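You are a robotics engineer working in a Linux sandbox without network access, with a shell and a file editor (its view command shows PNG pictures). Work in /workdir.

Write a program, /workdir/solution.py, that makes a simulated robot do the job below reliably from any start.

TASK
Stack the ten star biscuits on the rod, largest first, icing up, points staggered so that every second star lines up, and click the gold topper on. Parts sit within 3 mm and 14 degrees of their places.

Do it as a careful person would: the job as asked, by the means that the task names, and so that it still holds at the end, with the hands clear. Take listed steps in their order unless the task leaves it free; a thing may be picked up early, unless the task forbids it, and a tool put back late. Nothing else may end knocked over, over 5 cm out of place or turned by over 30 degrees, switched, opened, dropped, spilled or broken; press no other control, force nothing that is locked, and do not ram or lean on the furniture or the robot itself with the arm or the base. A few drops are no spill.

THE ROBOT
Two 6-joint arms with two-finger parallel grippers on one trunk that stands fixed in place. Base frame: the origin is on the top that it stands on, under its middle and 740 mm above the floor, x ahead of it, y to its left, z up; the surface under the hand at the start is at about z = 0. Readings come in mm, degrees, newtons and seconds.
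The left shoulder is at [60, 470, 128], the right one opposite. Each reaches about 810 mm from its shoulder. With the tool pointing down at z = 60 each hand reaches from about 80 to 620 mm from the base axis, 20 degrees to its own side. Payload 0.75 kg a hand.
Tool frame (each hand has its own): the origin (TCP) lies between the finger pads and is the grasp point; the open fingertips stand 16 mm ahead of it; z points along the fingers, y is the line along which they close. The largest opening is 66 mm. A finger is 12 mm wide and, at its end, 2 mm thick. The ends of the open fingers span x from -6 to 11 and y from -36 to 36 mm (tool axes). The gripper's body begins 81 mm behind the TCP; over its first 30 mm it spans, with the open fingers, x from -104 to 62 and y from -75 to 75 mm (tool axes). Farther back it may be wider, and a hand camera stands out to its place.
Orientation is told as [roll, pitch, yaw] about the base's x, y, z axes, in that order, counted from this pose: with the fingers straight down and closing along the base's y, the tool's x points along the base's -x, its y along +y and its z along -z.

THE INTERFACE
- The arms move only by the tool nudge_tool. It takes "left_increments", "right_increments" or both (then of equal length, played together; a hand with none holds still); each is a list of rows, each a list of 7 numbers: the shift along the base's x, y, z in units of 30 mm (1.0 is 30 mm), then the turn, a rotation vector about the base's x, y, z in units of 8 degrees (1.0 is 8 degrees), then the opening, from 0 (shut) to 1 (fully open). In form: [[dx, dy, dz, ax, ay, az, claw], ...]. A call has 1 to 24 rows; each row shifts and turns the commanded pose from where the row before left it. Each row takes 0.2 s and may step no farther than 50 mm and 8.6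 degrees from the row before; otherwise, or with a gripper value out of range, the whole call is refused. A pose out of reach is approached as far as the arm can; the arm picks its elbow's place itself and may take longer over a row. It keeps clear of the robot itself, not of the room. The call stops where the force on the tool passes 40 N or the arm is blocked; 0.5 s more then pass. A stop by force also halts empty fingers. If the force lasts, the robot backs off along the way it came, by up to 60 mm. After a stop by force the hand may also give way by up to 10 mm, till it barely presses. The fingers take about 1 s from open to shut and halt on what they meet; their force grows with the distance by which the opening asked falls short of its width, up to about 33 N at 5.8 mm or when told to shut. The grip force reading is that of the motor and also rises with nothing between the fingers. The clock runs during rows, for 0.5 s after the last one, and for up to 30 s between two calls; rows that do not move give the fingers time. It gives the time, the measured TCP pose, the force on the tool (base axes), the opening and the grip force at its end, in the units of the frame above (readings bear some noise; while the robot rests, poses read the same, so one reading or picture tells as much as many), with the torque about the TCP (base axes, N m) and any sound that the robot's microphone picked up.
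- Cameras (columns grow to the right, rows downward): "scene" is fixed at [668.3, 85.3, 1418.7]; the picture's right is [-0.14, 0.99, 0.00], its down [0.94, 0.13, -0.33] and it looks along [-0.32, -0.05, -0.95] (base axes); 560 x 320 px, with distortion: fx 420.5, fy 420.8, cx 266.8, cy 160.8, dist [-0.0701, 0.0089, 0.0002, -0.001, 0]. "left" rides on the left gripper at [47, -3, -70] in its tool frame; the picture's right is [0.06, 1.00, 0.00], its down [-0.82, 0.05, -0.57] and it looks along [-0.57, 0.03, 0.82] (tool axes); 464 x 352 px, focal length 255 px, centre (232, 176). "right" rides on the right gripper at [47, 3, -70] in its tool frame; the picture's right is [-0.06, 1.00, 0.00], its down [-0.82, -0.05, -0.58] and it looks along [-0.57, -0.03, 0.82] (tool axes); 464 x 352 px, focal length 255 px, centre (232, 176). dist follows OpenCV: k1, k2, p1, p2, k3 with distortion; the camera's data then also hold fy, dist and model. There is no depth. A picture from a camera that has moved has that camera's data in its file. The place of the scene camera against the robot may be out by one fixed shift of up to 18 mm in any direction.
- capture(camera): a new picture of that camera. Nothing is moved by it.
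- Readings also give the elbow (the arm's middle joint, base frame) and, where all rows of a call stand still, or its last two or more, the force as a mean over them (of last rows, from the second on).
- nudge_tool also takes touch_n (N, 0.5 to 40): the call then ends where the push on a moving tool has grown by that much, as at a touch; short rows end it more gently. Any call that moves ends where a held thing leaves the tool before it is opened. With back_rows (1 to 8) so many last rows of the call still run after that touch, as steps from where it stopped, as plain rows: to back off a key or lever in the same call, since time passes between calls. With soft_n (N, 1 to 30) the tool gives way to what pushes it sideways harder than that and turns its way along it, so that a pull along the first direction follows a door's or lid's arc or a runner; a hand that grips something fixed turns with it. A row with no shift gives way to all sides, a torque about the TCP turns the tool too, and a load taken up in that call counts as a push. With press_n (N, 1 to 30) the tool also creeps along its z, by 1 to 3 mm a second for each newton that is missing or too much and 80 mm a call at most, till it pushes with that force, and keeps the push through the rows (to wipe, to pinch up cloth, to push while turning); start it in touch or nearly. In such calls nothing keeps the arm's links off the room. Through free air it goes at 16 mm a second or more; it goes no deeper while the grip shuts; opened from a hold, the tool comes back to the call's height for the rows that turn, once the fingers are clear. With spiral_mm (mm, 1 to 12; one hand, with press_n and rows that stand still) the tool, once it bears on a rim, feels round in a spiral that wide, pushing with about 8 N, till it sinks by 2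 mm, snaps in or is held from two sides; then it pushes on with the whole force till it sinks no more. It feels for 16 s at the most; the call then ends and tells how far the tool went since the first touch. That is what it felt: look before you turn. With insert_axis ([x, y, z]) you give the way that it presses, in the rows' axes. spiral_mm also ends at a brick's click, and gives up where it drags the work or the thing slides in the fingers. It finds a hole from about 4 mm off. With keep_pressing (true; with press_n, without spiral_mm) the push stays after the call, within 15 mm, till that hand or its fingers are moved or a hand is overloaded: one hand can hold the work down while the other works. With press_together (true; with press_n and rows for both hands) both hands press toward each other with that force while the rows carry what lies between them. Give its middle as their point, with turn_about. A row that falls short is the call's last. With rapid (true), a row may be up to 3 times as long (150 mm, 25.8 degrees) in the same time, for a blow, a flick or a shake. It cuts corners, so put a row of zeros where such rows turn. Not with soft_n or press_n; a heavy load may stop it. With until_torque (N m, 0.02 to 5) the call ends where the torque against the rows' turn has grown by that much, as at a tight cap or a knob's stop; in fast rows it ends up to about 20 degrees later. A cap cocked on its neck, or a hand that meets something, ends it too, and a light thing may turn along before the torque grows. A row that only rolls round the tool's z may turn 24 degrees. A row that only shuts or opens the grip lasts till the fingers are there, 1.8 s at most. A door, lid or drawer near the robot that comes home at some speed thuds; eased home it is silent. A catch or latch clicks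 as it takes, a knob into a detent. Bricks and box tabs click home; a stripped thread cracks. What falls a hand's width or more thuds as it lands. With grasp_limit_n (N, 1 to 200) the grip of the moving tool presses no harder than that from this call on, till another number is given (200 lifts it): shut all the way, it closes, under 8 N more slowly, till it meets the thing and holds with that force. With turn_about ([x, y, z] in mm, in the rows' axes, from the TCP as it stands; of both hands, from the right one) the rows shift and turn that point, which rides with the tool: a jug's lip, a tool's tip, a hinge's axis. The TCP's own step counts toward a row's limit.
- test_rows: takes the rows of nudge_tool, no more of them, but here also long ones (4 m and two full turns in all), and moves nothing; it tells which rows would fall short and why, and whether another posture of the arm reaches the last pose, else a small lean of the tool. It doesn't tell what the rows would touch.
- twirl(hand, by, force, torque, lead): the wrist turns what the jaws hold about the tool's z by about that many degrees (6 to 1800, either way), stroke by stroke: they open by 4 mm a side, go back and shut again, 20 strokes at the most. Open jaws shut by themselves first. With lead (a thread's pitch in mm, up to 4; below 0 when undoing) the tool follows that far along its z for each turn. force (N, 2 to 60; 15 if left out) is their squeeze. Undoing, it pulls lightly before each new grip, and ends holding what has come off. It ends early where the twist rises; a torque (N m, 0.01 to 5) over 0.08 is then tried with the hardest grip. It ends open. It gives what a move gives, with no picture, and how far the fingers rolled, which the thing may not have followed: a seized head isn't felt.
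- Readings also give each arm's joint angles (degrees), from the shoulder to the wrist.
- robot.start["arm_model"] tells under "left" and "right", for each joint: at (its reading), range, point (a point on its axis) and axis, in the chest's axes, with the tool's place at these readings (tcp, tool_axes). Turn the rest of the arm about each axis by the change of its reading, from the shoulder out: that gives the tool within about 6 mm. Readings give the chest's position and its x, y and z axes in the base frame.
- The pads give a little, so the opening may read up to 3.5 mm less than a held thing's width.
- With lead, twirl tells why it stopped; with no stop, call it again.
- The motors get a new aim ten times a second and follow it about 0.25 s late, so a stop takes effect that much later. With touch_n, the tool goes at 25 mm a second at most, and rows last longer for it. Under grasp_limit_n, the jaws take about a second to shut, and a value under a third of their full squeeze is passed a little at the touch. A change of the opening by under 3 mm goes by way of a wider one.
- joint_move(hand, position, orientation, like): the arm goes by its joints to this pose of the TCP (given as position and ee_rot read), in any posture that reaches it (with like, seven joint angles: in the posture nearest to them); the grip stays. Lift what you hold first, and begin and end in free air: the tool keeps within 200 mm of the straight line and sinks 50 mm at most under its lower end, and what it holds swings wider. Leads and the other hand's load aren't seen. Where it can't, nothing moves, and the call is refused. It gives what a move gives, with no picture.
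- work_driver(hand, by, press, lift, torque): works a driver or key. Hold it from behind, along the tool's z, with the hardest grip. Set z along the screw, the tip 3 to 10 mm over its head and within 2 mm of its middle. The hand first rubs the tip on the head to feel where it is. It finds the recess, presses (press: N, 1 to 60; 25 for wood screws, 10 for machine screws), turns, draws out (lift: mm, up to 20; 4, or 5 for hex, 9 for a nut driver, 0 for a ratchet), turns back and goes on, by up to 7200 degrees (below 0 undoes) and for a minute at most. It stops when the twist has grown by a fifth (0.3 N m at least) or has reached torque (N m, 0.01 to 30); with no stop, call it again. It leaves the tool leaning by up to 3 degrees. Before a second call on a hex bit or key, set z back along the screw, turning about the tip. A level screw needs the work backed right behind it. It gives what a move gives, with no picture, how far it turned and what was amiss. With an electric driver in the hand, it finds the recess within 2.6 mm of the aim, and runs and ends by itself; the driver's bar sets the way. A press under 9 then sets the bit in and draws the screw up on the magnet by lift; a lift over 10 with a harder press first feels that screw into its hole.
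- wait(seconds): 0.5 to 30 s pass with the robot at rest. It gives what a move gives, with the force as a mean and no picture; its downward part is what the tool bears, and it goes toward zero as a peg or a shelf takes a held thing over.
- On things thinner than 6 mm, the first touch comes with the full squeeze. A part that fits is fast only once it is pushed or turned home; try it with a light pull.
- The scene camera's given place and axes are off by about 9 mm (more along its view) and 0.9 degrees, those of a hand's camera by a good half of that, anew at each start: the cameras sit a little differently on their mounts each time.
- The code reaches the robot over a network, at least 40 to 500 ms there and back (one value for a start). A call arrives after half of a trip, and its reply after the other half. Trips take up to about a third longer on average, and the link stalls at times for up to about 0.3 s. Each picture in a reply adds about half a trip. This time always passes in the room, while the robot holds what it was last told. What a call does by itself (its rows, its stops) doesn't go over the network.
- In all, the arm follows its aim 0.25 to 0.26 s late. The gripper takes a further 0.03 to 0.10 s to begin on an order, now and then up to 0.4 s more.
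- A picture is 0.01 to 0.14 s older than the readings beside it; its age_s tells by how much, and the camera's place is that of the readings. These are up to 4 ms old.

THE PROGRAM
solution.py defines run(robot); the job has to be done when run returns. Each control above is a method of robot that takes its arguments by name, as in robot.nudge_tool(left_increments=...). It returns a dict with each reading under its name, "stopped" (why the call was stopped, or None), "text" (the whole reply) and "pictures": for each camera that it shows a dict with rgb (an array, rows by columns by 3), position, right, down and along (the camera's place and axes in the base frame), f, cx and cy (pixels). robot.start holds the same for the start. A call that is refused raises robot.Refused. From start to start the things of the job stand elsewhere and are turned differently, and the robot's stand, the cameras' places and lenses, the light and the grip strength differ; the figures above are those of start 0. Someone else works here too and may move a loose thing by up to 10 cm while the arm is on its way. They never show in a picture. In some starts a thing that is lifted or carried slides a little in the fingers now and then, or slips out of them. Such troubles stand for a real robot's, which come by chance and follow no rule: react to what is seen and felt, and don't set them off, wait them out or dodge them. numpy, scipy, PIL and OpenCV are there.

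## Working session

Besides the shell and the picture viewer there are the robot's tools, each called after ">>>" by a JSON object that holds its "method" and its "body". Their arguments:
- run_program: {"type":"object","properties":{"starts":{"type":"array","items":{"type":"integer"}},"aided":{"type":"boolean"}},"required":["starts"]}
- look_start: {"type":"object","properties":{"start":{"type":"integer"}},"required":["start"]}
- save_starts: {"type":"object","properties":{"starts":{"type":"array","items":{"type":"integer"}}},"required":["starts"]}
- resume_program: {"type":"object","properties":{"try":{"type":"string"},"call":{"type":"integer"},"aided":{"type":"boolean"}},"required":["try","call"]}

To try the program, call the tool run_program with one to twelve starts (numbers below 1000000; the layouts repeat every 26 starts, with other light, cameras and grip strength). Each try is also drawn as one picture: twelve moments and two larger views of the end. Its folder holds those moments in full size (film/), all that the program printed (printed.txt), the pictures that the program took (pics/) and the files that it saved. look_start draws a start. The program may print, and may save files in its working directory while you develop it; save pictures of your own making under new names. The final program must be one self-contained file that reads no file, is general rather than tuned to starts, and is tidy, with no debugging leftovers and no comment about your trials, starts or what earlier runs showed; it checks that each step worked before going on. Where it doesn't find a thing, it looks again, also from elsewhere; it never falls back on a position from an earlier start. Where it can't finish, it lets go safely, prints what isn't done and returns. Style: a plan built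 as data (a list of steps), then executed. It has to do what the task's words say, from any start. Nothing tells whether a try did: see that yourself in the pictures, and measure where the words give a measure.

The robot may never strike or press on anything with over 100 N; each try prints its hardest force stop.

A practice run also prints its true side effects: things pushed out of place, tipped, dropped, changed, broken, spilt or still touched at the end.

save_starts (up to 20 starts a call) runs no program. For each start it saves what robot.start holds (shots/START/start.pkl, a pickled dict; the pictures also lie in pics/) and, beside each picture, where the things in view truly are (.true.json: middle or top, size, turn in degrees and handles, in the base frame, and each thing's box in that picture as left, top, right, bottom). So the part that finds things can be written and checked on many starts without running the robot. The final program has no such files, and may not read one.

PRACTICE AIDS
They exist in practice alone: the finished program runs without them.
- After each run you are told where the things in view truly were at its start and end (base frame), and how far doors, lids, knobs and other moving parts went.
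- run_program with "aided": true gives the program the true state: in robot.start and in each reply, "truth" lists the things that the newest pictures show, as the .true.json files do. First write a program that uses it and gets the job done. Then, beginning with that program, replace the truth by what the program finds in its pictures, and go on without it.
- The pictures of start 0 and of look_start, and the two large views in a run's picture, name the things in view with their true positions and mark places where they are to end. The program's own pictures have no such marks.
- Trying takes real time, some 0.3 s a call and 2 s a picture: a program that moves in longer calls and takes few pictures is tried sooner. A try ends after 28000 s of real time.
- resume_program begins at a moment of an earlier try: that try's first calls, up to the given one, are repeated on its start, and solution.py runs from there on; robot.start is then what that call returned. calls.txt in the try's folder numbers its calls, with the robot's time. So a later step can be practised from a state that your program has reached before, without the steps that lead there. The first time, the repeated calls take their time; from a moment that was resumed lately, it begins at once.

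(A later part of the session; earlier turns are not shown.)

```bash
cd /workdir && wc -l src/*.py dev/*.py && cat src/a_geometry.py src/b_arm.py
```

```text
  191 src/a_geometry.py
  181 src/b_arm.py
  186 src/c_vision.py
   83 src/d_calibration.py
  203 src/e_parts.py
   95 src/f_room.py
  263 src/g_job.py
   32 dev/ba.py
   63 dev/drive.py
   24 dev/ex.py
   21 dev/joints.py
   28 dev/kin.py
   11 dev/layouts.py
   15 dev/mont.py
   12 dev/mont2.py
   38 dev/off.py
    8 dev/sheet.py
   14 dev/util.py
   22 dev/wrap.py
 1490 total
"""Stack ten star biscuits on a rod, largest first and staggered, and click the topper on.

Lengths are in mm, angles in degrees and poses are 4x4 matrices in the base frame.
"""
from dataclasses import dataclass, field

import cv2
import numpy as np
from scipy import ndimage
from scipy.cluster.hierarchy import fcluster, linkage
from scipy.spatial import ConvexHull
from scipy.spatial.transform import Rotation

# The parts.  A star's frame sits under its hole, with x toward one of its points.
STARS = 10
THICK = 12.0
TIP_RADIUS = 61.0 - 4.4 * np.arange(STARS)
NOTCH_RADIUS = 31.8 - 2.31 * np.arange(STARS)
ICING_NOTCH = 30.14 - 2.31 * np.arange(STARS)
ICING_HOLE = 5.6
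FLANK = np.radians(24.8)
BASE_RADIUS, BASE_TOP = 70.0, 12.0
ROD_RADIUS, ROD_TOP = 4.0, 153.0

# The hand, in its tool frame.
OPENING = 66.0
HAND_DOWN = np.diag([-1.0, 1.0, -1.0])
TIP_FRONT = np.array([-1.3, 0.0, 17.2])    # the corners of a fingertip
TIP_BACK = np.array([8.7, 0.0, 17.2])
JOINTS = [0, 1, 3, 4, 5, 6]


# ---------------------------------------------------------------- geometry

def spin(vector):
    """Rotation matrices for rotation vectors given in degrees."""
    return Rotation.from_rotvec(vector, degrees=True).as_matrix()


def spin_of(matrix):
    return Rotation.from_matrix(matrix).as_rotvec(degrees=True)


def pose(position=(0, 0, 0), turn=None):
    result = np.eye(4)
    result[:3, 3] = position
    if turn is not None:
        result[:3, :3] = turn
    return result


def flat_pose(x, y, z, yaw):
    return pose((x, y, z), spin([0, 0, yaw]))


def shifted(frame, shift):
    return pose(shift) @ frame


def nudged(frame, change):
    """The frame shifted by change[:3] and turned about its origin by change[3:]."""
    return pose(frame[:3, 3] + change[:3], spin(change[3:]) @ frame[:3, :3])


def difference(goal, frame):
    return np.r_[goal[:3, 3] - frame[:3, 3], spin_of(goal[:3, :3] @ frame[:3, :3].T)]


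def carry(frame, points):
    return np.asarray(points) @ frame[:3, :3].T + frame[:3, 3]


def hand_turn(heading, lean):
    """Fingers down, then leant toward the heading, which is also the way the camera looks."""
    return spin([0, 0, heading]) @ spin([0, -lean, 0]) @ HAND_DOWN


def direction(angle):
    return np.array([np.cos(np.radians(angle)), np.sin(np.radians(angle)), 0.0])


def bearing(vector):
    return np.degrees(np.arctan2(vector[1], vector[0]))


def wrap(angle, period=360.0):
    return (angle + period / 2) % period - period / 2


def tilt_of(frame):
    return np.degrees(np.arccos(np.clip(frame[2, 2], -1, 1)))


def solve(residuals, start, scales=(3.0, 1.0), rounds=5):
    """Gauss-Newton fit.  `residuals` gives (data, priors); outliers in the data count less."""
    x = np.array(start, float)
    for scale in scales:
        for _ in range(rounds):
            data, priors = residuals(x)
            values = np.r_[data, priors]
            slopes = np.array([np.concatenate(residuals(x + step)) - values
                               for step in np.eye(len(x)) * 1e-4]).T / 1e-4
            weights = np.r_[1 / (1 + (data / scale) ** 2), np.ones(len(priors))]
            normal = slopes.T @ (slopes * weights[:, None]) + 1e-6 * np.eye(len(x))
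            change = np.linalg.solve(normal, slopes.T @ (weights * values))
            x -= change
            if np.abs(change).max() < 3e-3:
                break
    return x


class Chain:
    """One arm's six joints as the motors see them."""

    def __init__(self, model, chest):
        self.zero = np.array(model["at"])[JOINTS]
        self.limits = np.array(model["range"])[JOINTS]
        self.points = np.array(model["point"])[JOINTS] + chest
        axes = np.array(model["axis"])[JOINTS]
        self.axes = axes / np.linalg.norm(axes, axis=1)[:, None]
        self.cross = np.array([np.cross(np.eye(3), axis) for axis in self.axes])
        self.tool = pose(np.array(model["tcp"]) + chest,
                         Rotation.from_matrix(np.array(model["tool_axes"]).T).as_matrix())
        self.shoulder = self.points[1]
        self.upper = np.linalg.norm(self.points[2] - self.points[1])
        self.fore = np.linalg.norm(self.points[4] - self.points[2])
        self.wrist = carry(np.linalg.inv(self.tool), self.points[4])
        self.sense = np.sign(self.axes[0, 2])

    def links(self, angles):
        """How each link has moved from the model's posture; angles may be a stack of postures."""
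        change = np.radians(np.asarray(angles) - self.zero)[..., None, None]
        turns = np.eye(3) + np.sin(change) * self.cross + (1 - np.cos(change)) * (self.cross @ self.cross)
        moves = np.zeros(turns.shape[:-2] + (4, 4))
        moves[..., :3, :3] = turns
        moves[..., :3, 3] = self.points - (turns @ self.points[..., None])[..., 0]
        moves[..., 3, 3] = 1
        for joint in range(1, 6):
            moves[..., joint, :, :] = moves[..., joint - 1, :, :] @ moves[..., joint, :, :]
        return moves

    def forward(self, angles):
        return self.links(angles)[..., 5, :, :] @ self.tool

    def pivots(self, angles):
        """Each joint's axis and a point on it, and the tool's pose."""
        moves = self.links(angles)
        axes = (moves[..., :3, :3] @ self.axes[..., None])[..., 0]
        points = (moves[..., :3, :3] @ self.points[..., None])[..., 0] + moves[..., :3, 3]
        return axes, points, moves[..., 5, :, :] @ self.tool

    def jacobian(self, angles):
        axes, points, tool = self.pivots(angles)
        return np.vstack([np.radians(np.cross(axes, tool[:3, 3] - points)).T, axes.T])

    def load(self, angles):
        """The horizontal levers, in metres, by which the hand's weight bends each joint."""
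        axes, points, tool = self.pivots(angles)
        middle = (tool @ np.array([-15.0, 0.0, -100.0, 1.0]))[..., None, :3]
        return (np.cross(middle - points, [0, 0, -1e-3]) * axes).sum(-1)

    def refine(self, goal, angles):
        for _ in range(8):
            change = np.linalg.lstsq(self.jacobian(angles), difference(goal, self.forward(angles)), rcond=1e-4)[0]
            angles = angles + change * min(1.0, 15 / (np.abs(change).max() + 1e-9))
            if np.abs(change).max() < 1e-3:
                break
        return angles

    def bends(self, wrist):
        """Azimuth, the upper arm's elevation and the elbow's bend that put the wrist there."""
        reach = wrist - self.shoulder
        span = np.linalg.norm(reach)
        elbow = np.arccos((span ** 2 - self.upper ** 2 - self.fore ** 2) / (2 * self.upper * self.fore))
        rise = np.arcsin(reach[2] / span) + np.arcsin(self.fore * np.sin(elbow) / span)
        return np.array([self.sense * bearing(reach), -np.degrees(rise), np.degrees(elbow)])

    def inverse(self, goal):
        """The elbow-up posture for a tool pose, or None where there is none with room to spare."""
        wrist = carry(goal, self.wrist)
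        span = np.linalg.norm(wrist - self.shoulder)
        if not 130 < span < self.upper + self.fore - 8:
            return None
        angles = np.r_[self.zero[:3] + wrap(self.bends(wrist) - self.bends(self.points[4])), 0, 0, 0]
        axes, _, tool = self.pivots(angles)
        basis = np.array([axes[3], axes[4], np.cross(axes[3], axes[4])])
        rest = Rotation.from_matrix(basis @ goal[:3, :3] @ tool[:3, :3].T @ basis.T)
        angles[3:] = rest.as_euler("XYX", degrees=True) * [1, 1, np.sign(axes[5] @ axes[3])]
        angles = self.refine(goal, angles)
        inside = (angles > self.limits[:, 0] + 6) & (angles < self.limits[:, 1] - 6)
        return angles if inside.all() and angles[4] > 10 and abs(angles[3]) < 100 else None


# ---------------------------------------------------------------- the arms

class Trouble(Exception):
    """A step did not go as planned and has to be tried anew."""


class Arm:
    """Moves one arm in true coordinates, allowing for its joints' offsets and friction."""

    SLACK = np.array([0.13, 0.6, 0.4, 0.1, 0.2, 0.17])    # half of each unloaded joint's dead band
    SPREAD = np.repeat([0.6, 3.0, 1.0, 5.0, 4.0, 0.35], 3)    # of the calibration's values

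    def __init__(self, robot, side):
        self.robot, self.side = robot, side
        start = robot.start
        self.chain = Chain(start["arm_model"][side], np.array(start["chest position"]))
        self.lens = camera_pose(start["pictures"][side])
        self.lens = np.linalg.inv(self.chain.tool) @ self.lens
        self.calibration = np.zeros(18)    # joint offsets and flex, the arm's shift, the camera's shift and turn
        self.lag = np.zeros(6)             # where the command lies in each joint's dead band
        self.claw = 1.0
        self.part = self.held = None       # what the hand holds, and its pose in the tool's frame
        self.read(start)

    def read(self, reply):
        """Takes the joint angles from a reply, sharpened by its finer tool position."""
        side = self.side
        angles = np.array(reply[side + "_joint angles"])[JOINTS]
        turn = Rotation.from_euler("xyz", reply[side + "_ee_rot"], degrees=True).as_matrix() @ HAND_DOWN
        error = difference(pose(reply[side + "_position"], turn), self.chain.forward(angles))
        weights = np.r_[[8.0] * 3, [20.0] * 3]
        slopes = np.vstack([self.chain.jacobian(angles) * weights[:, None], 20 * np.eye(6)])
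        self.angles = angles + np.linalg.lstsq(slopes, np.r_[error * weights, np.zeros(6)], rcond=None)[0]
        self.width = reply[side + "_gripper_width"]
        self.force = np.array(reply[side + "_wrist_force"])
        self.reply = reply

    def bend(self, angles, calibration=None):
        """How far the joints truly are from their readings."""
        values = self.calibration if calibration is None else calibration
        return values[:6] + self.chain.load(angles) * [0, values[6], values[7], values[8], values[8], 0]

    def tool(self, angles=None, calibration=None):
        angles = self.angles if angles is None else angles
        values = self.calibration if calibration is None else calibration
        return shifted(self.chain.forward(angles + self.bend(angles, values)), values[9:12])

    def mount(self, calibration=None):
        return nudged(self.lens, (self.calibration if calibration is None else calibration)[12:])

    def posture(self, goal):
        """The readings at which the tool truly has this pose, or None."""
        angles = self.chain.inverse(shifted(goal, -self.calibration[9:12]))
        return None if angles is None else angles - self.bend(angles - self.bend(angles))

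    def near_posture(self, goal):
        angles = self.chain.refine(shifted(goal, -self.calibration[9:12]), self.angles + self.bend(self.angles))
        return angles - self.bend(angles - self.bend(angles))

    def look(self):
        picture = self.robot.capture(camera=self.side)["pictures"][self.side]
        angles = self.chain.refine(camera_pose(picture) @ np.linalg.inv(self.lens), self.angles)
        self.lag, self.angles = self.lag + self.angles - angles, angles
        return View(self, picture, angles)

    def send(self, rows, **options):
        """Plays rows and returns why they were stopped, or None."""
        for first in range(0, len(rows), 24):
            self.read(self.robot.nudge_tool(**{self.side + "_increments": rows[first:first + 24]}, **options))
            if self.reply["stopped"]:
                return self.reply["stopped"]
        return None

    def follow(self, postures, **options):
        """Runs through joint postures, one a row, leading each joint by its dead band."""
        before, lag = self.angles, self.lag
        aims = [before + lag]
        slack = self.SLACK + [0, 1.4, 0, 0, 0, 0] * np.abs(self.chain.load(postures[-1]))
        for earlier, angles in zip([before] + postures[:-1], postures):
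            step = angles - earlier
            lead = np.sign(step) * np.clip(np.sign(step) * lag, slack, slack + 0.45)
            share = np.minimum(1, np.abs(step) / 0.02)
            lag = share * lead + (1 - share) * 0.7 * lag
            aims.append(angles + lag)
        frames = self.chain.forward(np.array(aims))
        rows = []
        for earlier, frame in zip(frames, frames[1:]):
            step = difference(frame, earlier)
            parts = int(max(np.linalg.norm(step[:3]) / 48, np.linalg.norm(step[3:]) / 8.4)) + 1
            rows += [[*(step[:3] / 30 / parts), *(step[3:] / 8 / parts), self.claw]] * parts
        stopped = self.send(rows, **options)
        if stopped:
            self.lag = np.zeros(6)
            raise Trouble(f"the {self.side} arm was stopped: {stopped}")
        left = aims[-1] - self.angles
        edge = np.clip(left, -slack, slack)
        moved = np.abs(self.angles - before)
        self.lag = np.where(moved > 0.1, left - np.clip(left - edge, -0.3, 0.3), left)
        self.lag = np.where(moved > 3, np.clip(lag, -slack, slack), self.lag)

    def travel(self, *postures):
        """Goes through postures along straight lines in joint space, easing in and out."""
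        corners = np.array([self.angles, *postures])
        lengths = []
        for earlier, later in zip(corners, corners[1:]):
            frames = self.chain.forward(np.linspace(earlier, later, 6))
            steps = np.array([difference(b, a) for a, b in zip(frames, frames[1:])])
            lengths.append(max(np.linalg.norm(steps[:, :3], axis=1).sum() / 36,
                               np.linalg.norm(steps[:, 3:], axis=1).sum() / 7.5, 1e-3))
        path = []
        for earlier, later, length in zip(corners, corners[1:], lengths):
            count = int(length) + 3
            pace = np.minimum(1, np.minimum(np.arange(count) + 1, count - np.arange(count)) / 2.5)
            path += [earlier + (later - earlier) * share for share in np.cumsum(pace) / pace.sum()]
        self.follow(path)

    def glide(self, goal, pace=8.0, **options):
        """Moves the tool along a straight line, `pace` mm a row."""
        start = self.tool()
        step = difference(goal, start)
        count = int(max(np.linalg.norm(step[:3]) / pace, np.linalg.norm(step[3:]) / 4)) + 2
        self.follow([self.near_posture(nudged(start, step * share))
                     for share in np.arange(1, count + 1) / count], **options)

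    def miss(self, goal, point):
        """The shift and turn that would bring a point of the tool to where the goal puts it."""
        tool = self.tool()
        return np.r_[carry(goal, point) - carry(tool, point), difference(goal, tool)[3:]]

    def slopes(self, point):
        """How a point of the tool shifts and turns for each degree of each joint."""
        slopes = self.chain.jacobian(self.angles)
        slopes[:3] += np.radians(np.cross(slopes[3:].T, self.tool()[:3, :3] @ point)).T
        return slopes

    def fall(self, point):
        """The way a point of the tool goes for each mm that the shoulder alone lowers it."""
        way = self.slopes(point)[:3, 1]
        return way / -way[2]

    def plunge(self, goal, point, depth):
        """Lowers a point by the shoulder alone, the steadiest move; returns how far below its goal it gets."""
        drop = depth - self.miss(goal, point)[2]
        if drop > 0.3:
            change = np.array([0, drop / -self.slopes(point)[2, 1], 0, 0, 0, 0])
            self.follow([self.angles + change * share for share in np.linspace(0, 1, 3 + int(drop / 2))[1:]])
        return self.miss(goal, point)[2]

    def centre(self, goal, point, within, tries=12):
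        """Corrects with the waist and wrist until a plunge would take a point through its goal."""
        for attempt in range(tries):
            error = self.miss(goal, point)
            error[:3] += self.fall(point) * error[2]
            if np.hypot(*error[:2]) < within * (1 + attempt / tries):
                return
            slopes = self.slopes(point)
            slopes[:3] += np.outer(self.fall(point), slopes[2])
            weights = np.array([3, 3, 0, 0.5, 0.5, 0.5])
            effort = np.diag([2.0, 1e3, 1e3, 1.0, 1.0, 1.5])
            change = np.linalg.lstsq(np.vstack([slopes * weights[:, None], effort]),
                                     np.r_[error * weights, np.zeros(6)], rcond=None)[0]
            change[np.abs(change) < 0.035] = 0
            self.follow([self.angles + change * share for share in (0.5, 1.0, 1.0)])

    def hover(self, goal, point, gap):
        """Comes down to where a point of the tool is a plunge of `gap` above its goal."""
        for _ in range(3):
            above = -self.miss(goal, point)[2]
            if above < gap + 1.2:
                return
            if above < gap + 7:
                self.plunge(goal, point, -gap)
            else:
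                self.glide(shifted(goal, self.fall(point) * -(gap + 3)), 5)

    def grip(self, width, **options):
        """Sets the fingers' opening; 0 squeezes."""
        self.claw = float(np.clip(width / OPENING, 0, 1))
        self.send([[0, 0, 0, 0, 0, 0, self.claw]] * 2, **options)
```

```bash
cd /workdir && cat src/c_vision.py src/d_calibration.py
```

```text
# ---------------------------------------------------------------- pictures

def camera_pose(picture):
    axes = np.array([picture["right"], picture["down"], picture["along"]]).T
    return pose(picture["position"], Rotation.from_matrix(axes).as_matrix())


def sample(image, pixels):
    """Interpolates an image at pixel positions; NaN outside it."""
    return ndimage.map_coordinates(image, [pixels[..., 1] - 0.5, pixels[..., 0] - 0.5], order=1, cval=np.nan)


class View:
    """A picture from a hand's camera with the posture at which it was taken."""

    def __init__(self, arm, picture, angles):
        self.arm, self.angles, self.width = arm, angles, arm.width
        self.rgb = picture["rgb"].astype(np.float32)
        self.focal, self.centre = picture["f"], np.array([picture["cx"], picture["cy"]])
        red, green, blue = np.moveaxis(self.rgb, -1, 0)
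        self.vivid = green - 0.4 * red - 0.6 * blue    # near zero for wood, dough and all greys
        self.warmth = (red - blue) / (red + green + blue + 20)
        self.greener = green - red
        dark = (cv2.GaussianBlur(self.rgb.max(-1), (0, 0), 1) < 0.45 * np.percentile(self.rgb.max(-1), 80))
        labels, _ = ndimage.label(dark & (self.vivid < 12) & (np.abs(red - blue) < 25))
        self.fingers = ndimage.binary_dilation((np.bincount(labels.ravel()) > 3000)[labels] & (labels > 0),
                                               iterations=3)

    @property
    def tool(self):
        return self.arm.tool(self.angles)

    @property
    def camera(self):
        return self.tool @ self.arm.mount()

    def project(self, points, camera=None):
        local = carry(np.linalg.inv(self.camera if camera is None else camera), points)
        return local[..., :2] / np.maximum(local[..., 2:], 1e-3) * self.focal + self.centre

    def shows(self, pixels):
        """Which pixels lie in the picture and clear of the fingers."""
        return sample(self.fingers.astype(np.float32), pixels) < 0.01

    def rays(self, pixels):
        """Lines of sight in the camera's frame."""
        return np.c_[(pixels - self.centre) / self.focal, np.ones(len(pixels))]

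    def cast(self, pixels, height, camera=None):
        """Where lines of sight meet a level plane, and the size of a pixel there."""
        camera = self.camera if camera is None else camera
        rays = self.rays(pixels) @ camera[:3, :3].T
        depth = (height - camera[2, 3]) / np.minimum(rays[:, 2], -1e-3)
        return camera[:3, 3] + rays * depth[:, None], np.abs(depth) / self.focal

    def edges(self, image, points, tangents, reach, camera=None):
        """Seeks the steepest rise of an image across the projected edges of a model."""
        pixels = self.project(points, camera)
        along = self.project(points + 0.01 * tangents, camera) - pixels
        normals = along[:, ::-1] * [-1, 1] / (np.linalg.norm(along, axis=1)[:, None] + 1e-12)
        offsets = np.arange(-reach - 1, reach + 1.1, 0.5)
        profiles = sample(cv2.GaussianBlur(image, (0, 0), 0.7), pixels[:, None] + normals[:, None] * offsets[:, None])
        rises = np.nan_to_num(profiles[:, 3:] - profiles[:, :-3])
        best = np.clip(rises.argmax(1), 1, rises.shape[1] - 2)
        before, rise, after = (rises[np.arange(len(best)), best + step] for step in (-1, 0, 1))
        offset = offsets[best] + 0.75 + 0.25 * (after - before) / np.maximum(2 * rise - before - after, 1e-6)
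        peak = (rise >= before) & (rise >= after)
        return Edges(self, pixels + normals * np.where(peak, offset, 0)[:, None], normals, rise * peak)

    def outlines(self, mask, least):
        """Sub-pixel outlines of the vivid blobs in a mask, less what borders on the fingers."""
        labels, _ = ndimage.label(mask)
        for label, box in enumerate(ndimage.find_objects(labels), 1):
            box = tuple(slice(max(side.start - 4, 0), side.stop + 4) for side in box)
            blob, vivid = labels[box] == label, self.vivid[box]
            core = ndimage.binary_erosion(blob).astype(np.float32)
            if blob.sum() < least or not core.any():
                continue
            weight = cv2.GaussianBlur(core, (0, 0), 4)
            level = vivid - cv2.GaussianBlur(vivid * core, (0, 0), 4) / (weight + 1e-6) / 2
            usable = ndimage.binary_dilation(blob, iterations=2) & (weight > 1e-3) & ~self.fingers[box]
            points = []
            for step, (a, b) in (((1, 0), (np.s_[:, :-1], np.s_[:, 1:])), ((0, 1), (np.s_[:-1], np.s_[1:]))):
                crossing = (level[a] * level[b] < 0) & usable[a] & usable[b]
                share = level[a][crossing] / (level[a][crossing] - level[b][crossing])
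                points.append(np.argwhere(crossing)[:, ::-1] + np.outer(share, step))
            corner = np.array([box[1].start, box[0].start]) + 0.5
            yield np.vstack(points) + corner, np.argwhere(blob)[:, ::-1] + corner

    def icing(self):
        return self.outlines((self.vivid > 20) & (self.greener > 8), 70)

    def gold(self):
        return self.outlines((self.vivid > 0.07 * self.rgb.sum(-1) + 2) & (self.greener < 0) & (self.warmth > 0.28), 50)


@dataclass
class Edges:
    """Where the edges of a model were found in a picture, and how strong they are."""
    view: View
    pixels: np.ndarray
    normals: np.ndarray
    strength: np.ndarray

    def errors(self, points, camera=None):
        return ((self.view.project(points, camera) - self.pixels) * self.normals).sum(1)


def finger_outline(width):
    """Points and tangents on the outline of both fingers, as the hand's camera sees it."""
    points, tangents = [], []
    for side in (-1, 1):
        inner, outer = np.array([0, side * width / 2, 0]), np.array([0, side * (width / 2 + 1.47), 0])
        for corner, way, spots, sense in (
                (TIP_FRONT + inner, [-0.35, 0.1 * side, -1], np.linspace(3, 30, 12), 1),
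                (TIP_FRONT + inner, [1, 0, 0], np.linspace(2, 8, 10), -1),
                (TIP_BACK + outer, [0.2, 0.45 * side, -1], np.linspace(3, 22, 12), -1)):
            points.append(corner + np.outer(spots, way))
            tangents.append(np.outer(np.full(len(spots), sense * side), way))
    return np.vstack(points), np.vstack(tangents)


def icing_error(points, notch):
    """Signed distance of points in a star's frame from the nearest edge of its icing."""
    radius = np.hypot(points[:, 0], points[:, 1])
    angle = np.abs(wrap(np.arctan2(points[:, 1], points[:, 0]), 0.4 * np.pi))
    flank = radius * np.sin(angle + FLANK) - notch * np.sin(0.2 * np.pi + FLANK)
    return np.where(radius < (ICING_HOLE + notch) / 2, radius - ICING_HOLE, flank)


def on_straight_edges(points, notch):
    """False near the points' ends, where the pearls sit."""
    return np.hypot(points[:, 0], points[:, 1]) < 2.0 * notch - 5.0


@dataclass
class Sighting:
    """A star as one picture shows it."""
    view: View
    outline: np.ndarray
    place: np.ndarray    # x, y, yaw and the radius of the icing's notches
    misfit: float
    share: float         # how much of the outline is seen


def fit_flat_star(view, outline, guesses, height=THICK):
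    """Fits a level star to an outline, from the best of some guesses."""
    points, pixel = view.cast(outline[::max(1, len(outline) // 200)], height)

    def local(place):
        cos, sin = np.cos(np.radians(place[2])), np.sin(np.radians(place[2]))
        return (points[:, :2] - place[:2]) @ np.array([[cos, -sin], [sin, cos]])

    def cost(place):
        return np.minimum(np.abs(icing_error(local(place), place[3]) / pixel), 4).mean()

    place = min(guesses, key=cost)
    place = solve(lambda p: (icing_error(local(p), p[3]) / pixel, []), place, (3.0, 1.5))
    used = on_straight_edges(local(place), place[3])
    if used.sum() < 15:
        return None
    place = solve(lambda p: ((icing_error(local(p), p[3]) / pixel)[used], []), place, (0.6,))
    errors = np.abs(icing_error(local(place), place[3]) / pixel)
    spots = local(place)[(errors < 1.5) & (np.hypot(*local(place).T) > 0.8 * place[3])]
    sectors = np.bincount((np.degrees(np.arctan2(spots[:, 1], spots[:, 0])) % 360 // 18).astype(int), minlength=20)
    return Sighting(view, outline, place, np.percentile(errors[used], 70), (sectors > 0).mean())


def flat_stars(view, height=THICK):
    """All stars that lie level in a picture and show most of their outline."""
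    found = []
    for outline, area in view.icing():
        points, pixel = view.cast(area, height)
        if len(outline) < 30 or pixel.max() > 2.6:
            continue
        middle = points[:, :2].mean(0)
        size = np.sqrt(((points[:, :2] - middle) ** 2).sum(1).mean()) / 1.07
        guesses = [np.r_[middle + size * np.array([dx, dy]), yaw, size * scale]
                   for yaw in range(0, 72, 12) for scale in (0.95, 1.1)
                   for dx, dy in ((0, 0), (0.25, 0), (-0.25, 0), (0, 0.25), (0, -0.25))]
        star = fit_flat_star(view, outline, guesses, height)
        if star and star.misfit < 0.9 and star.share >= 0.7 and 7 < star.place[3] < 36:
            found.append(star)
    return found


# ---------------------------------------------------------------- calibration

def find_fingers(arm, views):
    """Places the camera on its mount by the fingers' outline; returns the misfit of a calibration."""
    image = np.percentile([view.rgb.max(-1) for view in views], 70, axis=0)
    points, tangents = finger_outline(np.mean([view.width for view in views]))
    for reach in (25, 8, 3):
        edges = views[0].edges(image, points, tangents, reach, arm.mount())

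        def errors(calibration):
            return edges.errors(points, arm.mount(calibration))[edges.strength > 10] / 0.4

        arm.calibration[12:] = solve(lambda mount: (errors(np.r_[np.zeros(12), mount]), mount / Arm.SPREAD[12:]),
                                     arm.calibration[12:], (reach, 1.5))
    if (np.abs(errors(arm.calibration)) < 2).sum() < 0.7 * len(points):
        raise Trouble(f"the {arm.side} camera does not show the fingers")
    return errors


def group(sightings, reach):
    """Sorts sightings into lists that show the same star, the most alike first."""
    places = np.array([sighting.place for sighting in sightings])
    gaps = places[:, None] - places[None]
    sizes = np.log(places[:, 3])
    unlike = np.sqrt((gaps[..., :2] ** 2).sum(-1) + (4 * wrap(gaps[..., 2], 72)) ** 2
                     + (200 * (sizes[:, None] - sizes[None])) ** 2)
    views = np.array([id(sighting.view) for sighting in sightings])
    unlike[views[:, None] == views[None]] = 1e4
    labels = fcluster(linkage(unlike[np.triu_indices(len(places), 1)], "average"), reach, "distance")
    return [[s for s, own in zip(sightings, labels) if own == label] for label in np.unique(labels)]


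def adjust(arms, finger_errors, groups, notches=None):
    """Fits the arms' calibrations so that all sightings of a star agree, with its size if given."""
    sightings = [sighting for members in groups for sighting in members]
    star = np.repeat(np.arange(len(groups)), [len(members) for members in groups])
    first = np.array([groups[index][0].place[2] for index in star])
    fifths = np.exp(0.4j * np.pi * np.arange(5))
    rays = []
    for sighting, yaw in zip(sightings, first):
        x, y, own, notch = sighting.place
        corners = x + 1j * y + 1.3 * notch * np.exp(1j * np.radians(yaw + wrap(own - yaw, 72))) * fifths
        view = sighting.view
        rays.append(view.rays(view.project(np.c_[corners.real, corners.imag, np.full(5, THICK)])))
    rays = np.array(rays)
    angles = np.array([sighting.view.angles for sighting in sightings])
    owner = np.array([arms.index(sighting.view.arm) for sighting in sightings])
    members = star == np.arange(len(groups))[:, None]

    def cast(values):
        cameras = np.zeros((len(sightings), 4, 4))
        for index, (arm, calibration) in enumerate(zip(arms, values.reshape(len(arms), -1))):
            cameras[owner == index] = arm.tool(angles[owner == index], calibration) @ arm.mount(calibration)
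        lines = rays @ cameras[:, :3, :3].transpose(0, 2, 1)
        depth = (THICK - cameras[:, 2, 3:]) / lines[..., 2]
        points = cameras[:, None, :3, 3] + lines * depth[..., None]
        corners = points[..., 0] + 1j * points[..., 1]
        return corners, corners.mean(1), (corners / fifths).mean(1), depth.mean(1) / 250

    def residuals(values):
        corners, middle, arrow, pixel = cast(values)
        weights = members / pixel ** 2
        weights /= weights.sum(1)[:, None]
        mean = weights @ arrow
        if notches is not None:
            mean *= 1.3 * np.array(notches) / np.abs(mean)
        errors = np.r_[(middle - (weights @ middle)[star]) / np.hypot(0.3 * pixel, 0.3),
                       (arrow - mean[star]) / (0.15 * pixel + 0.004 * np.abs(arrow))]
        calibrations = values.reshape(len(arms), -1)
        fingers = [misfit(calibration) for misfit, calibration in zip(finger_errors, calibrations)]
        return np.r_[errors.real, errors.imag, np.concatenate(fingers)], (calibrations / Arm.SPREAD).ravel()

    values = solve(residuals, np.concatenate([arm.calibration for arm in arms]),
                   (40, 10, 3) if notches is None else (2,), 3)
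    for arm, calibration in zip(arms, values.reshape(len(arms), -1)):
        arm.calibration = calibration
    _, middle, arrow, _ = cast(values)
    for sighting, centre, pointer in zip(sightings, middle, arrow):
        guess = np.array([centre.real, centre.imag, np.angle(pointer, deg=True), abs(pointer) / 1.3])
        sighting.place = (fit_flat_star(sighting.view, sighting.outline, [guess]) or sighting).place
    return residuals(values)[0]
```

```bash
cd /workdir && cat src/e_parts.py src/f_room.py
```

```text
# ---------------------------------------------------------------- finding the parts

def ring(radius, height, count=16):
    angles = np.arange(count) * 2 * np.pi / count
    return np.c_[radius * np.cos(angles), radius * np.sin(angles), np.full(count, float(height))]


def topper_pieces(tip=18.2, notch=9.9, middle=27.6, thick=8.2, radius=8.8, socket=12.0):
    """The topper as convex pieces; its frame sits under the socket, with x along the plate."""
    pieces = [np.vstack([ring(radius, 0), ring(radius, socket)])]
    for angle in range(90, 450, 72):
        kite = [(0, 0), (notch, angle - 36), (tip, angle - 1.5), (tip, angle + 1.5), (notch, angle + 36)]
        pieces.append(np.array([[reach * direction(turn)[0], side, middle + reach * direction(turn)[1]]
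                                for reach, turn in kite for side in (-thick / 2, thick / 2)]))
    return pieces


class Star:
    """Biscuit number k, counted from the largest: its shape, its grasp and its looks."""

    period = 72

    def __init__(self, k):
        self.k, self.name, self.notch = k, f"star {k + 1}", ICING_NOTCH[k]
        self.seat = BASE_TOP + THICK * k
        self.span = 2 * NOTCH_RADIUS[k] * np.sin(0.4 * np.pi) + 5.3    # between the two notches that are gripped
        self.tight = self.span > OPENING - 3    # the fingers go in with their corners first and wedge
        self.leans = (36,) if self.tight else (24, 30, 36, 42)
        self.opening = min(OPENING, self.span + 13)
        self.corners = np.vstack([ring(TIP_RADIUS[k], height, 5) for height in (0, THICK)])
        self.balls = np.c_[np.vstack([ring(radius, THICK / 2, 5) for radius in np.arange(TIP_RADIUS[k] - 5, 0, -9)]),
                           np.full(5 * len(np.arange(TIP_RADIUS[k] - 5, 0, -9)), 7.0)]

    def grasp(self, lean, entering=False):
        """The tool's pose in the star's frame: the fingertips in two notches, or just entering them."""
        turn = hand_turn(0, lean)
        if self.tight:
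            behind = 3.0 if entering else 6.5
        else:
            behind = (turn @ (TIP_FRONT - TIP_BACK))[0] - min(2.4, (self.opening - self.span) / 3)
        x = -NOTCH_RADIUS[self.k] * np.cos(0.4 * np.pi) - behind
        return pose([x, 0, THICK - 1 if entering else 1.8] - turn @ TIP_BACK, turn)

    @staticmethod
    def outlines(view):
        return view.icing()

    def errors(self, view, pixels, frame):
        """Pixel distances from the icing's outline, with the star at a frame relative to the camera."""
        camera = np.linalg.inv(frame)
        points = [view.cast(pixels + step, THICK, camera)[0] for step in ([0, 0], [0.02, 0], [0, 0.02])]
        error, across, down = (icing_error(spots, self.notch) for spots in points)
        errors = 0.02 * error / (np.hypot(across - error, down - error) + 1e-9)
        return errors, on_straight_edges(points[0], self.notch)

    def expected(self, view, frame):
        """Pixels at which the outline should show."""
        root = self.notch * direction(36)
        flank = root + np.outer(np.linspace(0.1, 1.0, 6) * self.notch, direction(-np.degrees(FLANK)))
        points = np.vstack([flank * [1, side, 0] @ spin([0, 0, turn]).T + [0, 0, THICK]
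                            for side in (-1, 1) for turn in range(0, 360, 72)])
        return view.project(carry(frame, points), np.eye(4))


class Topper:
    """The gold topper: its shape, its grasp and its looks."""

    name, period = "the topper", 180
    seat = BASE_TOP + THICK * STARS
    span, opening, tight, leans = 8.0, 40.0, False, (24, 30, 36, 42)
    pieces = topper_pieces()
    corners = np.vstack(pieces)
    balls = np.array([[0, 0, 8, 11], [0, 0, 28, 19]])

    @staticmethod
    def grasp(lean):
        """The tool's pose in the topper's frame: the fingertips on the plate's faces, over the socket."""
        turn = hand_turn(0, lean)
        return pose([0, 0, 23] - turn @ (TIP_FRONT + TIP_BACK) / 2, turn)

    @staticmethod
    def outlines(view):
        return view.gold()

    def hulls(self, view, frame):
        for piece in self.pieces:
            corners = view.project(carry(frame, piece), np.eye(4))
            yield corners[cv2.convexHull(corners.astype(np.float32), returnPoints=False)[:, 0]]

    def errors(self, view, pixels, frame):
        distances = []
        for hull in self.hulls(view, frame):
            normals = (np.roll(hull, -1, 0) - hull)[:, ::-1] * [1, -1]
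            normals /= np.linalg.norm(normals, axis=1)[:, None] + 1e-9
            distances.append((pixels @ normals.T - (hull * normals).sum(1)).max(1))
        return np.min(distances, 0), np.ones(len(pixels), bool)

    def expected(self, view, frame):
        pixels = np.vstack([hull + (np.roll(hull, -1, 0) - hull) * share
                            for hull in self.hulls(view, frame) for share in (0.2, 0.5, 0.8)])
        return pixels[self.errors(view, pixels, frame)[0] > -0.01]


def locate(shape, views, guesses, spread):
    """Fits a part's pose to pictures, from the best guess; `spread` tells how far it may differ.

    Returns the pose and the share of the outline in sight that bears it out.
    """
    inverses = [np.linalg.inv(view.camera) for view in views]
    outlines = [np.vstack([np.zeros((0, 2))] + [outline for outline, _ in shape.outlines(view)]) for view in views]

    def misses(frame):
        gaps = [np.zeros(0)]
        for view, inverse, outline in zip(views, inverses, outlines):
            pixels = shape.expected(view, inverse @ frame)
            pixels = pixels[view.shows(pixels)]
            gaps.append(np.linalg.norm(pixels[:, None] - outline, axis=2).min(1, initial=99))
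        gaps = np.concatenate(gaps)
        return np.r_[gaps, np.full(max(0, 18 - len(gaps)), 99)]

    def errors(values, chosen):
        frame = nudged(guess, values[:6])
        return [shape.errors(view, pixels, inverse @ frame) for view, inverse, pixels in zip(views, inverses, chosen)]

    guess = min(guesses, key=lambda frame: np.minimum(misses(frame), 10).mean())
    spread = np.r_[spread, 0.15]    # the last value is the blur's shift of the edges, in pixels
    values = np.zeros(7)
    for reach in (12, 5, 2, 1):
        chosen = [outline[(np.abs(error) < reach) & (sure | (reach > 2))]
                  for outline, (error, sure) in zip(outlines, errors(values, outlines))]
        chosen = [pixels[::1 + len(pixels) // 300] for pixels in chosen]
        values = solve(lambda v: ((np.concatenate([error for error, _ in errors(v, chosen)]) - v[6]) / (0.4 * reach),
                                  v / spread), values, (1.0,), 4)
    frame = nudged(guess, values[:6])
    return frame, (misses(frame) < 1.2).mean()


def find_topper(views):
    """The pose of the upright topper, or None."""
    spots = [view.cast(area.mean(0)[None], 24.0)[0][0] for view in views for _, area in view.gold()]
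    spots = np.array([spot for spot in spots if in_reach(spot)]).reshape(-1, 3)
    near = np.linalg.norm(spots[:, None] - spots, axis=2) < 20
    for index in np.argsort(-near.sum(1))[:4]:
        x, y, _ = np.median(spots[near[index]], axis=0)
        seeing = [view for view in views if view.shows(view.project([[x, y, 0], [x, y, 46]])).all()]
        seeing = sorted(seeing, key=lambda view: np.linalg.norm(view.camera[:3, 3] - [x, y, 0]))[:3]
        guesses = [flat_pose(x + dx, y + dy, 0, yaw) for yaw in range(0, 180, 15)
                   for dx in (-3, 0, 3) for dy in (-3, 0, 3)]
        frame, share = locate(Topper(), seeing, guesses, [5, 5, 1, 0.3, 0.3, 20])
        if share > 0.6:
            return frame
    return None


def in_reach(point):
    return -130 < point[0] < 740 and abs(point[1]) < 620


def find_rod(views):
    """Where the pictures show a thin, upright strip of wood over the bare stand, or None."""
    grid = np.stack(np.meshgrid(np.arange(70, 470, 3.0), np.arange(-260, 260, 3.0), [0.0]), -1).reshape(-1, 3)
    votes = np.zeros(len(grid))
    for view in views:
        camera = view.camera
        warmth = np.where(view.fingers, np.nan, view.warmth)
        aside = np.cross(grid - camera[:3, 3], [0, 0, 1])
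        aside *= 10 / np.linalg.norm(aside, axis=1)[:, None]
        for height in np.linspace(BASE_TOP + 10, ROD_TOP - 10, 6):
            left, middle, right = (sample(warmth, view.project(grid + side * aside + [0, 0, height], camera))
                                   for side in (-1, 0, 1))
            votes += np.nan_to_num(np.clip(middle - np.maximum(left, right), -0.05, 0.12) * (middle > 0.12))
    return np.r_[grid[votes.argmax(), :2], ROD_TOP] if votes.max() > 0.8 else None


def fit_rod(views, guess, spread, length):
    """Fits the rod's tip to the outline of its upper length; returns it and the share that bears it out."""
    cameras = [view.camera for view in views]
    arc = np.radians(np.linspace(-50, 50, 9))[:, None]
    depths = np.linspace(3, length, 12)[:, None] * [0, 0, 1]

    def outline(tip, camera):
        away = direction(bearing(tip - camera[:3, 3]))
        aside = np.cross([0, 0, 1], away)
        rim = np.cos(arc) * away + np.sin(arc) * aside
        points = np.vstack([ROD_RADIUS * aside - depths, -ROD_RADIUS * aside - depths, 3.6 * rim - [0, 0, 0.7]])
        upward = np.tile([0, 0, 1], (len(depths), 1))
        return tip + points, np.vstack([-upward, upward, np.cross([0, 0, 1], rim)])

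    def errors(values):
        return np.array([edges.errors(outline(values[:3], camera)[0], camera)
                         for edges, camera in zip(found, cameras)]) - values[3]

    start = values = np.r_[guess, 0]
    for reach in (8, 3, 2) if spread[0] > 1 else (3, 2):
        found = [view.edges(-view.warmth, *outline(values[:3], camera), reach, camera)
                 for view, camera in zip(views, cameras)]
        shown = np.array([view.shows(edges.pixels) for view, edges in zip(views, found)])
        used = shown & (np.array([edges.strength for edges in found]) > 0.025)
        values = solve(lambda v: (errors(v)[used] / 0.4, (v - start) / np.r_[spread, 0.3]), values, (reach, 1.0))
    good = used & (np.abs(errors(values)) < 0.7)
    return values[:3], good.sum() / max(shown.sum(), 15)


# ---------------------------------------------------------------- keeping clear

def slab(outline, half_width):
    return np.array([[x, side * half_width, z] for x, z in outline for side in (-1, 1)], float)


def hand_pieces(width):
    """The hand as convex pieces in the tool's frame, the fingers first."""
    finger = np.array([[x, width / 2 + y, z] for xs, ys, z in (
        ((-1.3, 8.7), (0, 1.5), 17.2), ((-18, 19), (4, 23), -30), ((-36, 31), (4, 28), -82)) for x in xs for y in ys])
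    return [finger, finger * [1, -1, 1],
            slab([(-40, -82), (31, -82), (-40, -114), (31, -114)], 75),
            slab([(30, -90), (50, -68), (63, -78), (55, -96), (30, -112)], 14),
            slab([(-98, -88), (-61, -105), (-122, -135), (-85, -153), (-30, -125), (-30, -150)], 33),
            slab([(-34, -112), (34, -112), (-34, -228), (34, -228)], 34)]


def column(x, y, heights, radius):
    return np.array([[x, y, height, radius] for height in heights], float)


class Room:
    """Knows where things are, and moves the arms round them."""

    def __init__(self, arms):
        self.arms = arms
        self.loose = {}     # the pose of each part on the table
        self.stack = {}     # the pose of each part on the rod
        self.tip = None     # of the rod

    def obstacles(self, but=None):
        """Everything as balls (x, y, z, radius)."""
        balls = [column(0, 0, range(110, 600, 15), 20), column(0, 0, (5, 25), 52), column(0, 0, (55, 80), 38)]
        balls += [column(*arm.chain.shoulder[:2], (0,), 108) for arm in self.arms]
        if self.tip is not None:
            disc = np.vstack([ring(64, 6, 40), ring(48, 6, 24)]) + self.tip * [1, 1, 0]
            balls += [np.c_[disc, np.full(len(disc), 7.0)],
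                      column(*self.tip[:2], np.arange(ROD_TOP - 3, 15, -6), ROD_RADIUS + 0.5)]
        balls += [np.c_[carry(frame, part.balls[:, :3]), part.balls[:, 3]]
                  for part, frame in [*self.loose.items(), *self.stack.items()] if part is not but]
        return np.vstack(balls)

    def clearance(self, arm, postures, pieces, but=None):
        """The least gap, at each posture, between the pieces of a hand or its forearm and the rest."""
        postures, balls = np.array(postures), self.obstacles(but)
        tools = arm.tool(postures)
        local = (balls[:, :3] - tools[:, None, :3, 3]) @ tools[:, :3, :3]
        gaps = []
        for corners in pieces:
            planes = ConvexHull(corners).equations
            gaps.append(((local @ planes[:, :3].T + planes[:, 3]).max(-1) - balls[:, 3]).min(-1))
        joints = arm.chain.pivots(postures)[1]
        for share in np.linspace(0, 0.8, 9):
            spots = joints[:, 4] + share * (joints[:, 2] - joints[:, 4])
            gaps.append((np.linalg.norm(spots[:, None] - balls[:, :3], axis=2) - balls[:, 3]).min(-1) - 36)
        return np.min(gaps, axis=0)

    def go(self, arm, posture):
        """Takes an arm to a posture, straight if that is clear and else over the top."""
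        pieces = hand_pieces(max(arm.width, arm.claw * OPENING))
        if arm.part:
            pieces.append(carry(arm.held, arm.part.corners))

        def gaps(postures):
            tools = arm.tool(np.array(postures))
            lowest = (np.vstack(pieces) @ tools[:, 2, :3].T).min(0) + tools[:, 2, 3]
            return np.minimum(self.clearance(arm, postures, pieces, arm.part), lowest)

        def raised(angles, height):
            frame = arm.tool(angles)
            inward = -direction(bearing(frame[:3, 3] - arm.chain.shoulder))
            lift = [0, 0, max(0, height - frame[2, 3])]
            options = (arm.posture(shifted(frame, lift + back * inward)) for back in range(0, 200, 25))
            return next((option for option in options if option is not None), angles)

        ends = gaps([arm.angles, posture])
        best = (-np.inf, None)
        for height in (0, 100, 160, 215, 250, 290):
            corners = [arm.angles, raised(arm.angles, height), raised(posture, height), posture]
            path = np.vstack([np.linspace(a, b, 2 + int(np.abs(b - a).max() / 1.5)) for a, b in zip(corners, corners[1:])])
            tools = arm.tool(path)[:, :3, 3]
            wanted = np.minimum.reduce([np.full(len(path), 30.0)] + [
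                gap - 1 + 0.15 * np.linalg.norm(tools - end, axis=1) for gap, end in zip(ends, tools[[0, -1]])])
            spare = gaps(path)
            if (spare - wanted).min() > best[0]:
                best = ((spare - wanted).min(), corners, spare.min())
            if best[0] > 0:
                break
        if best[0] < 0 and best[2] < min(3, *ends):
            raise Trouble(f"the {arm.side} arm has no clear way")
        corners = best[1]
        arm.travel(*[later for earlier, later in zip(corners, corners[1:]) if np.abs(later - earlier).max() > 0.3]
                   or [posture])
```

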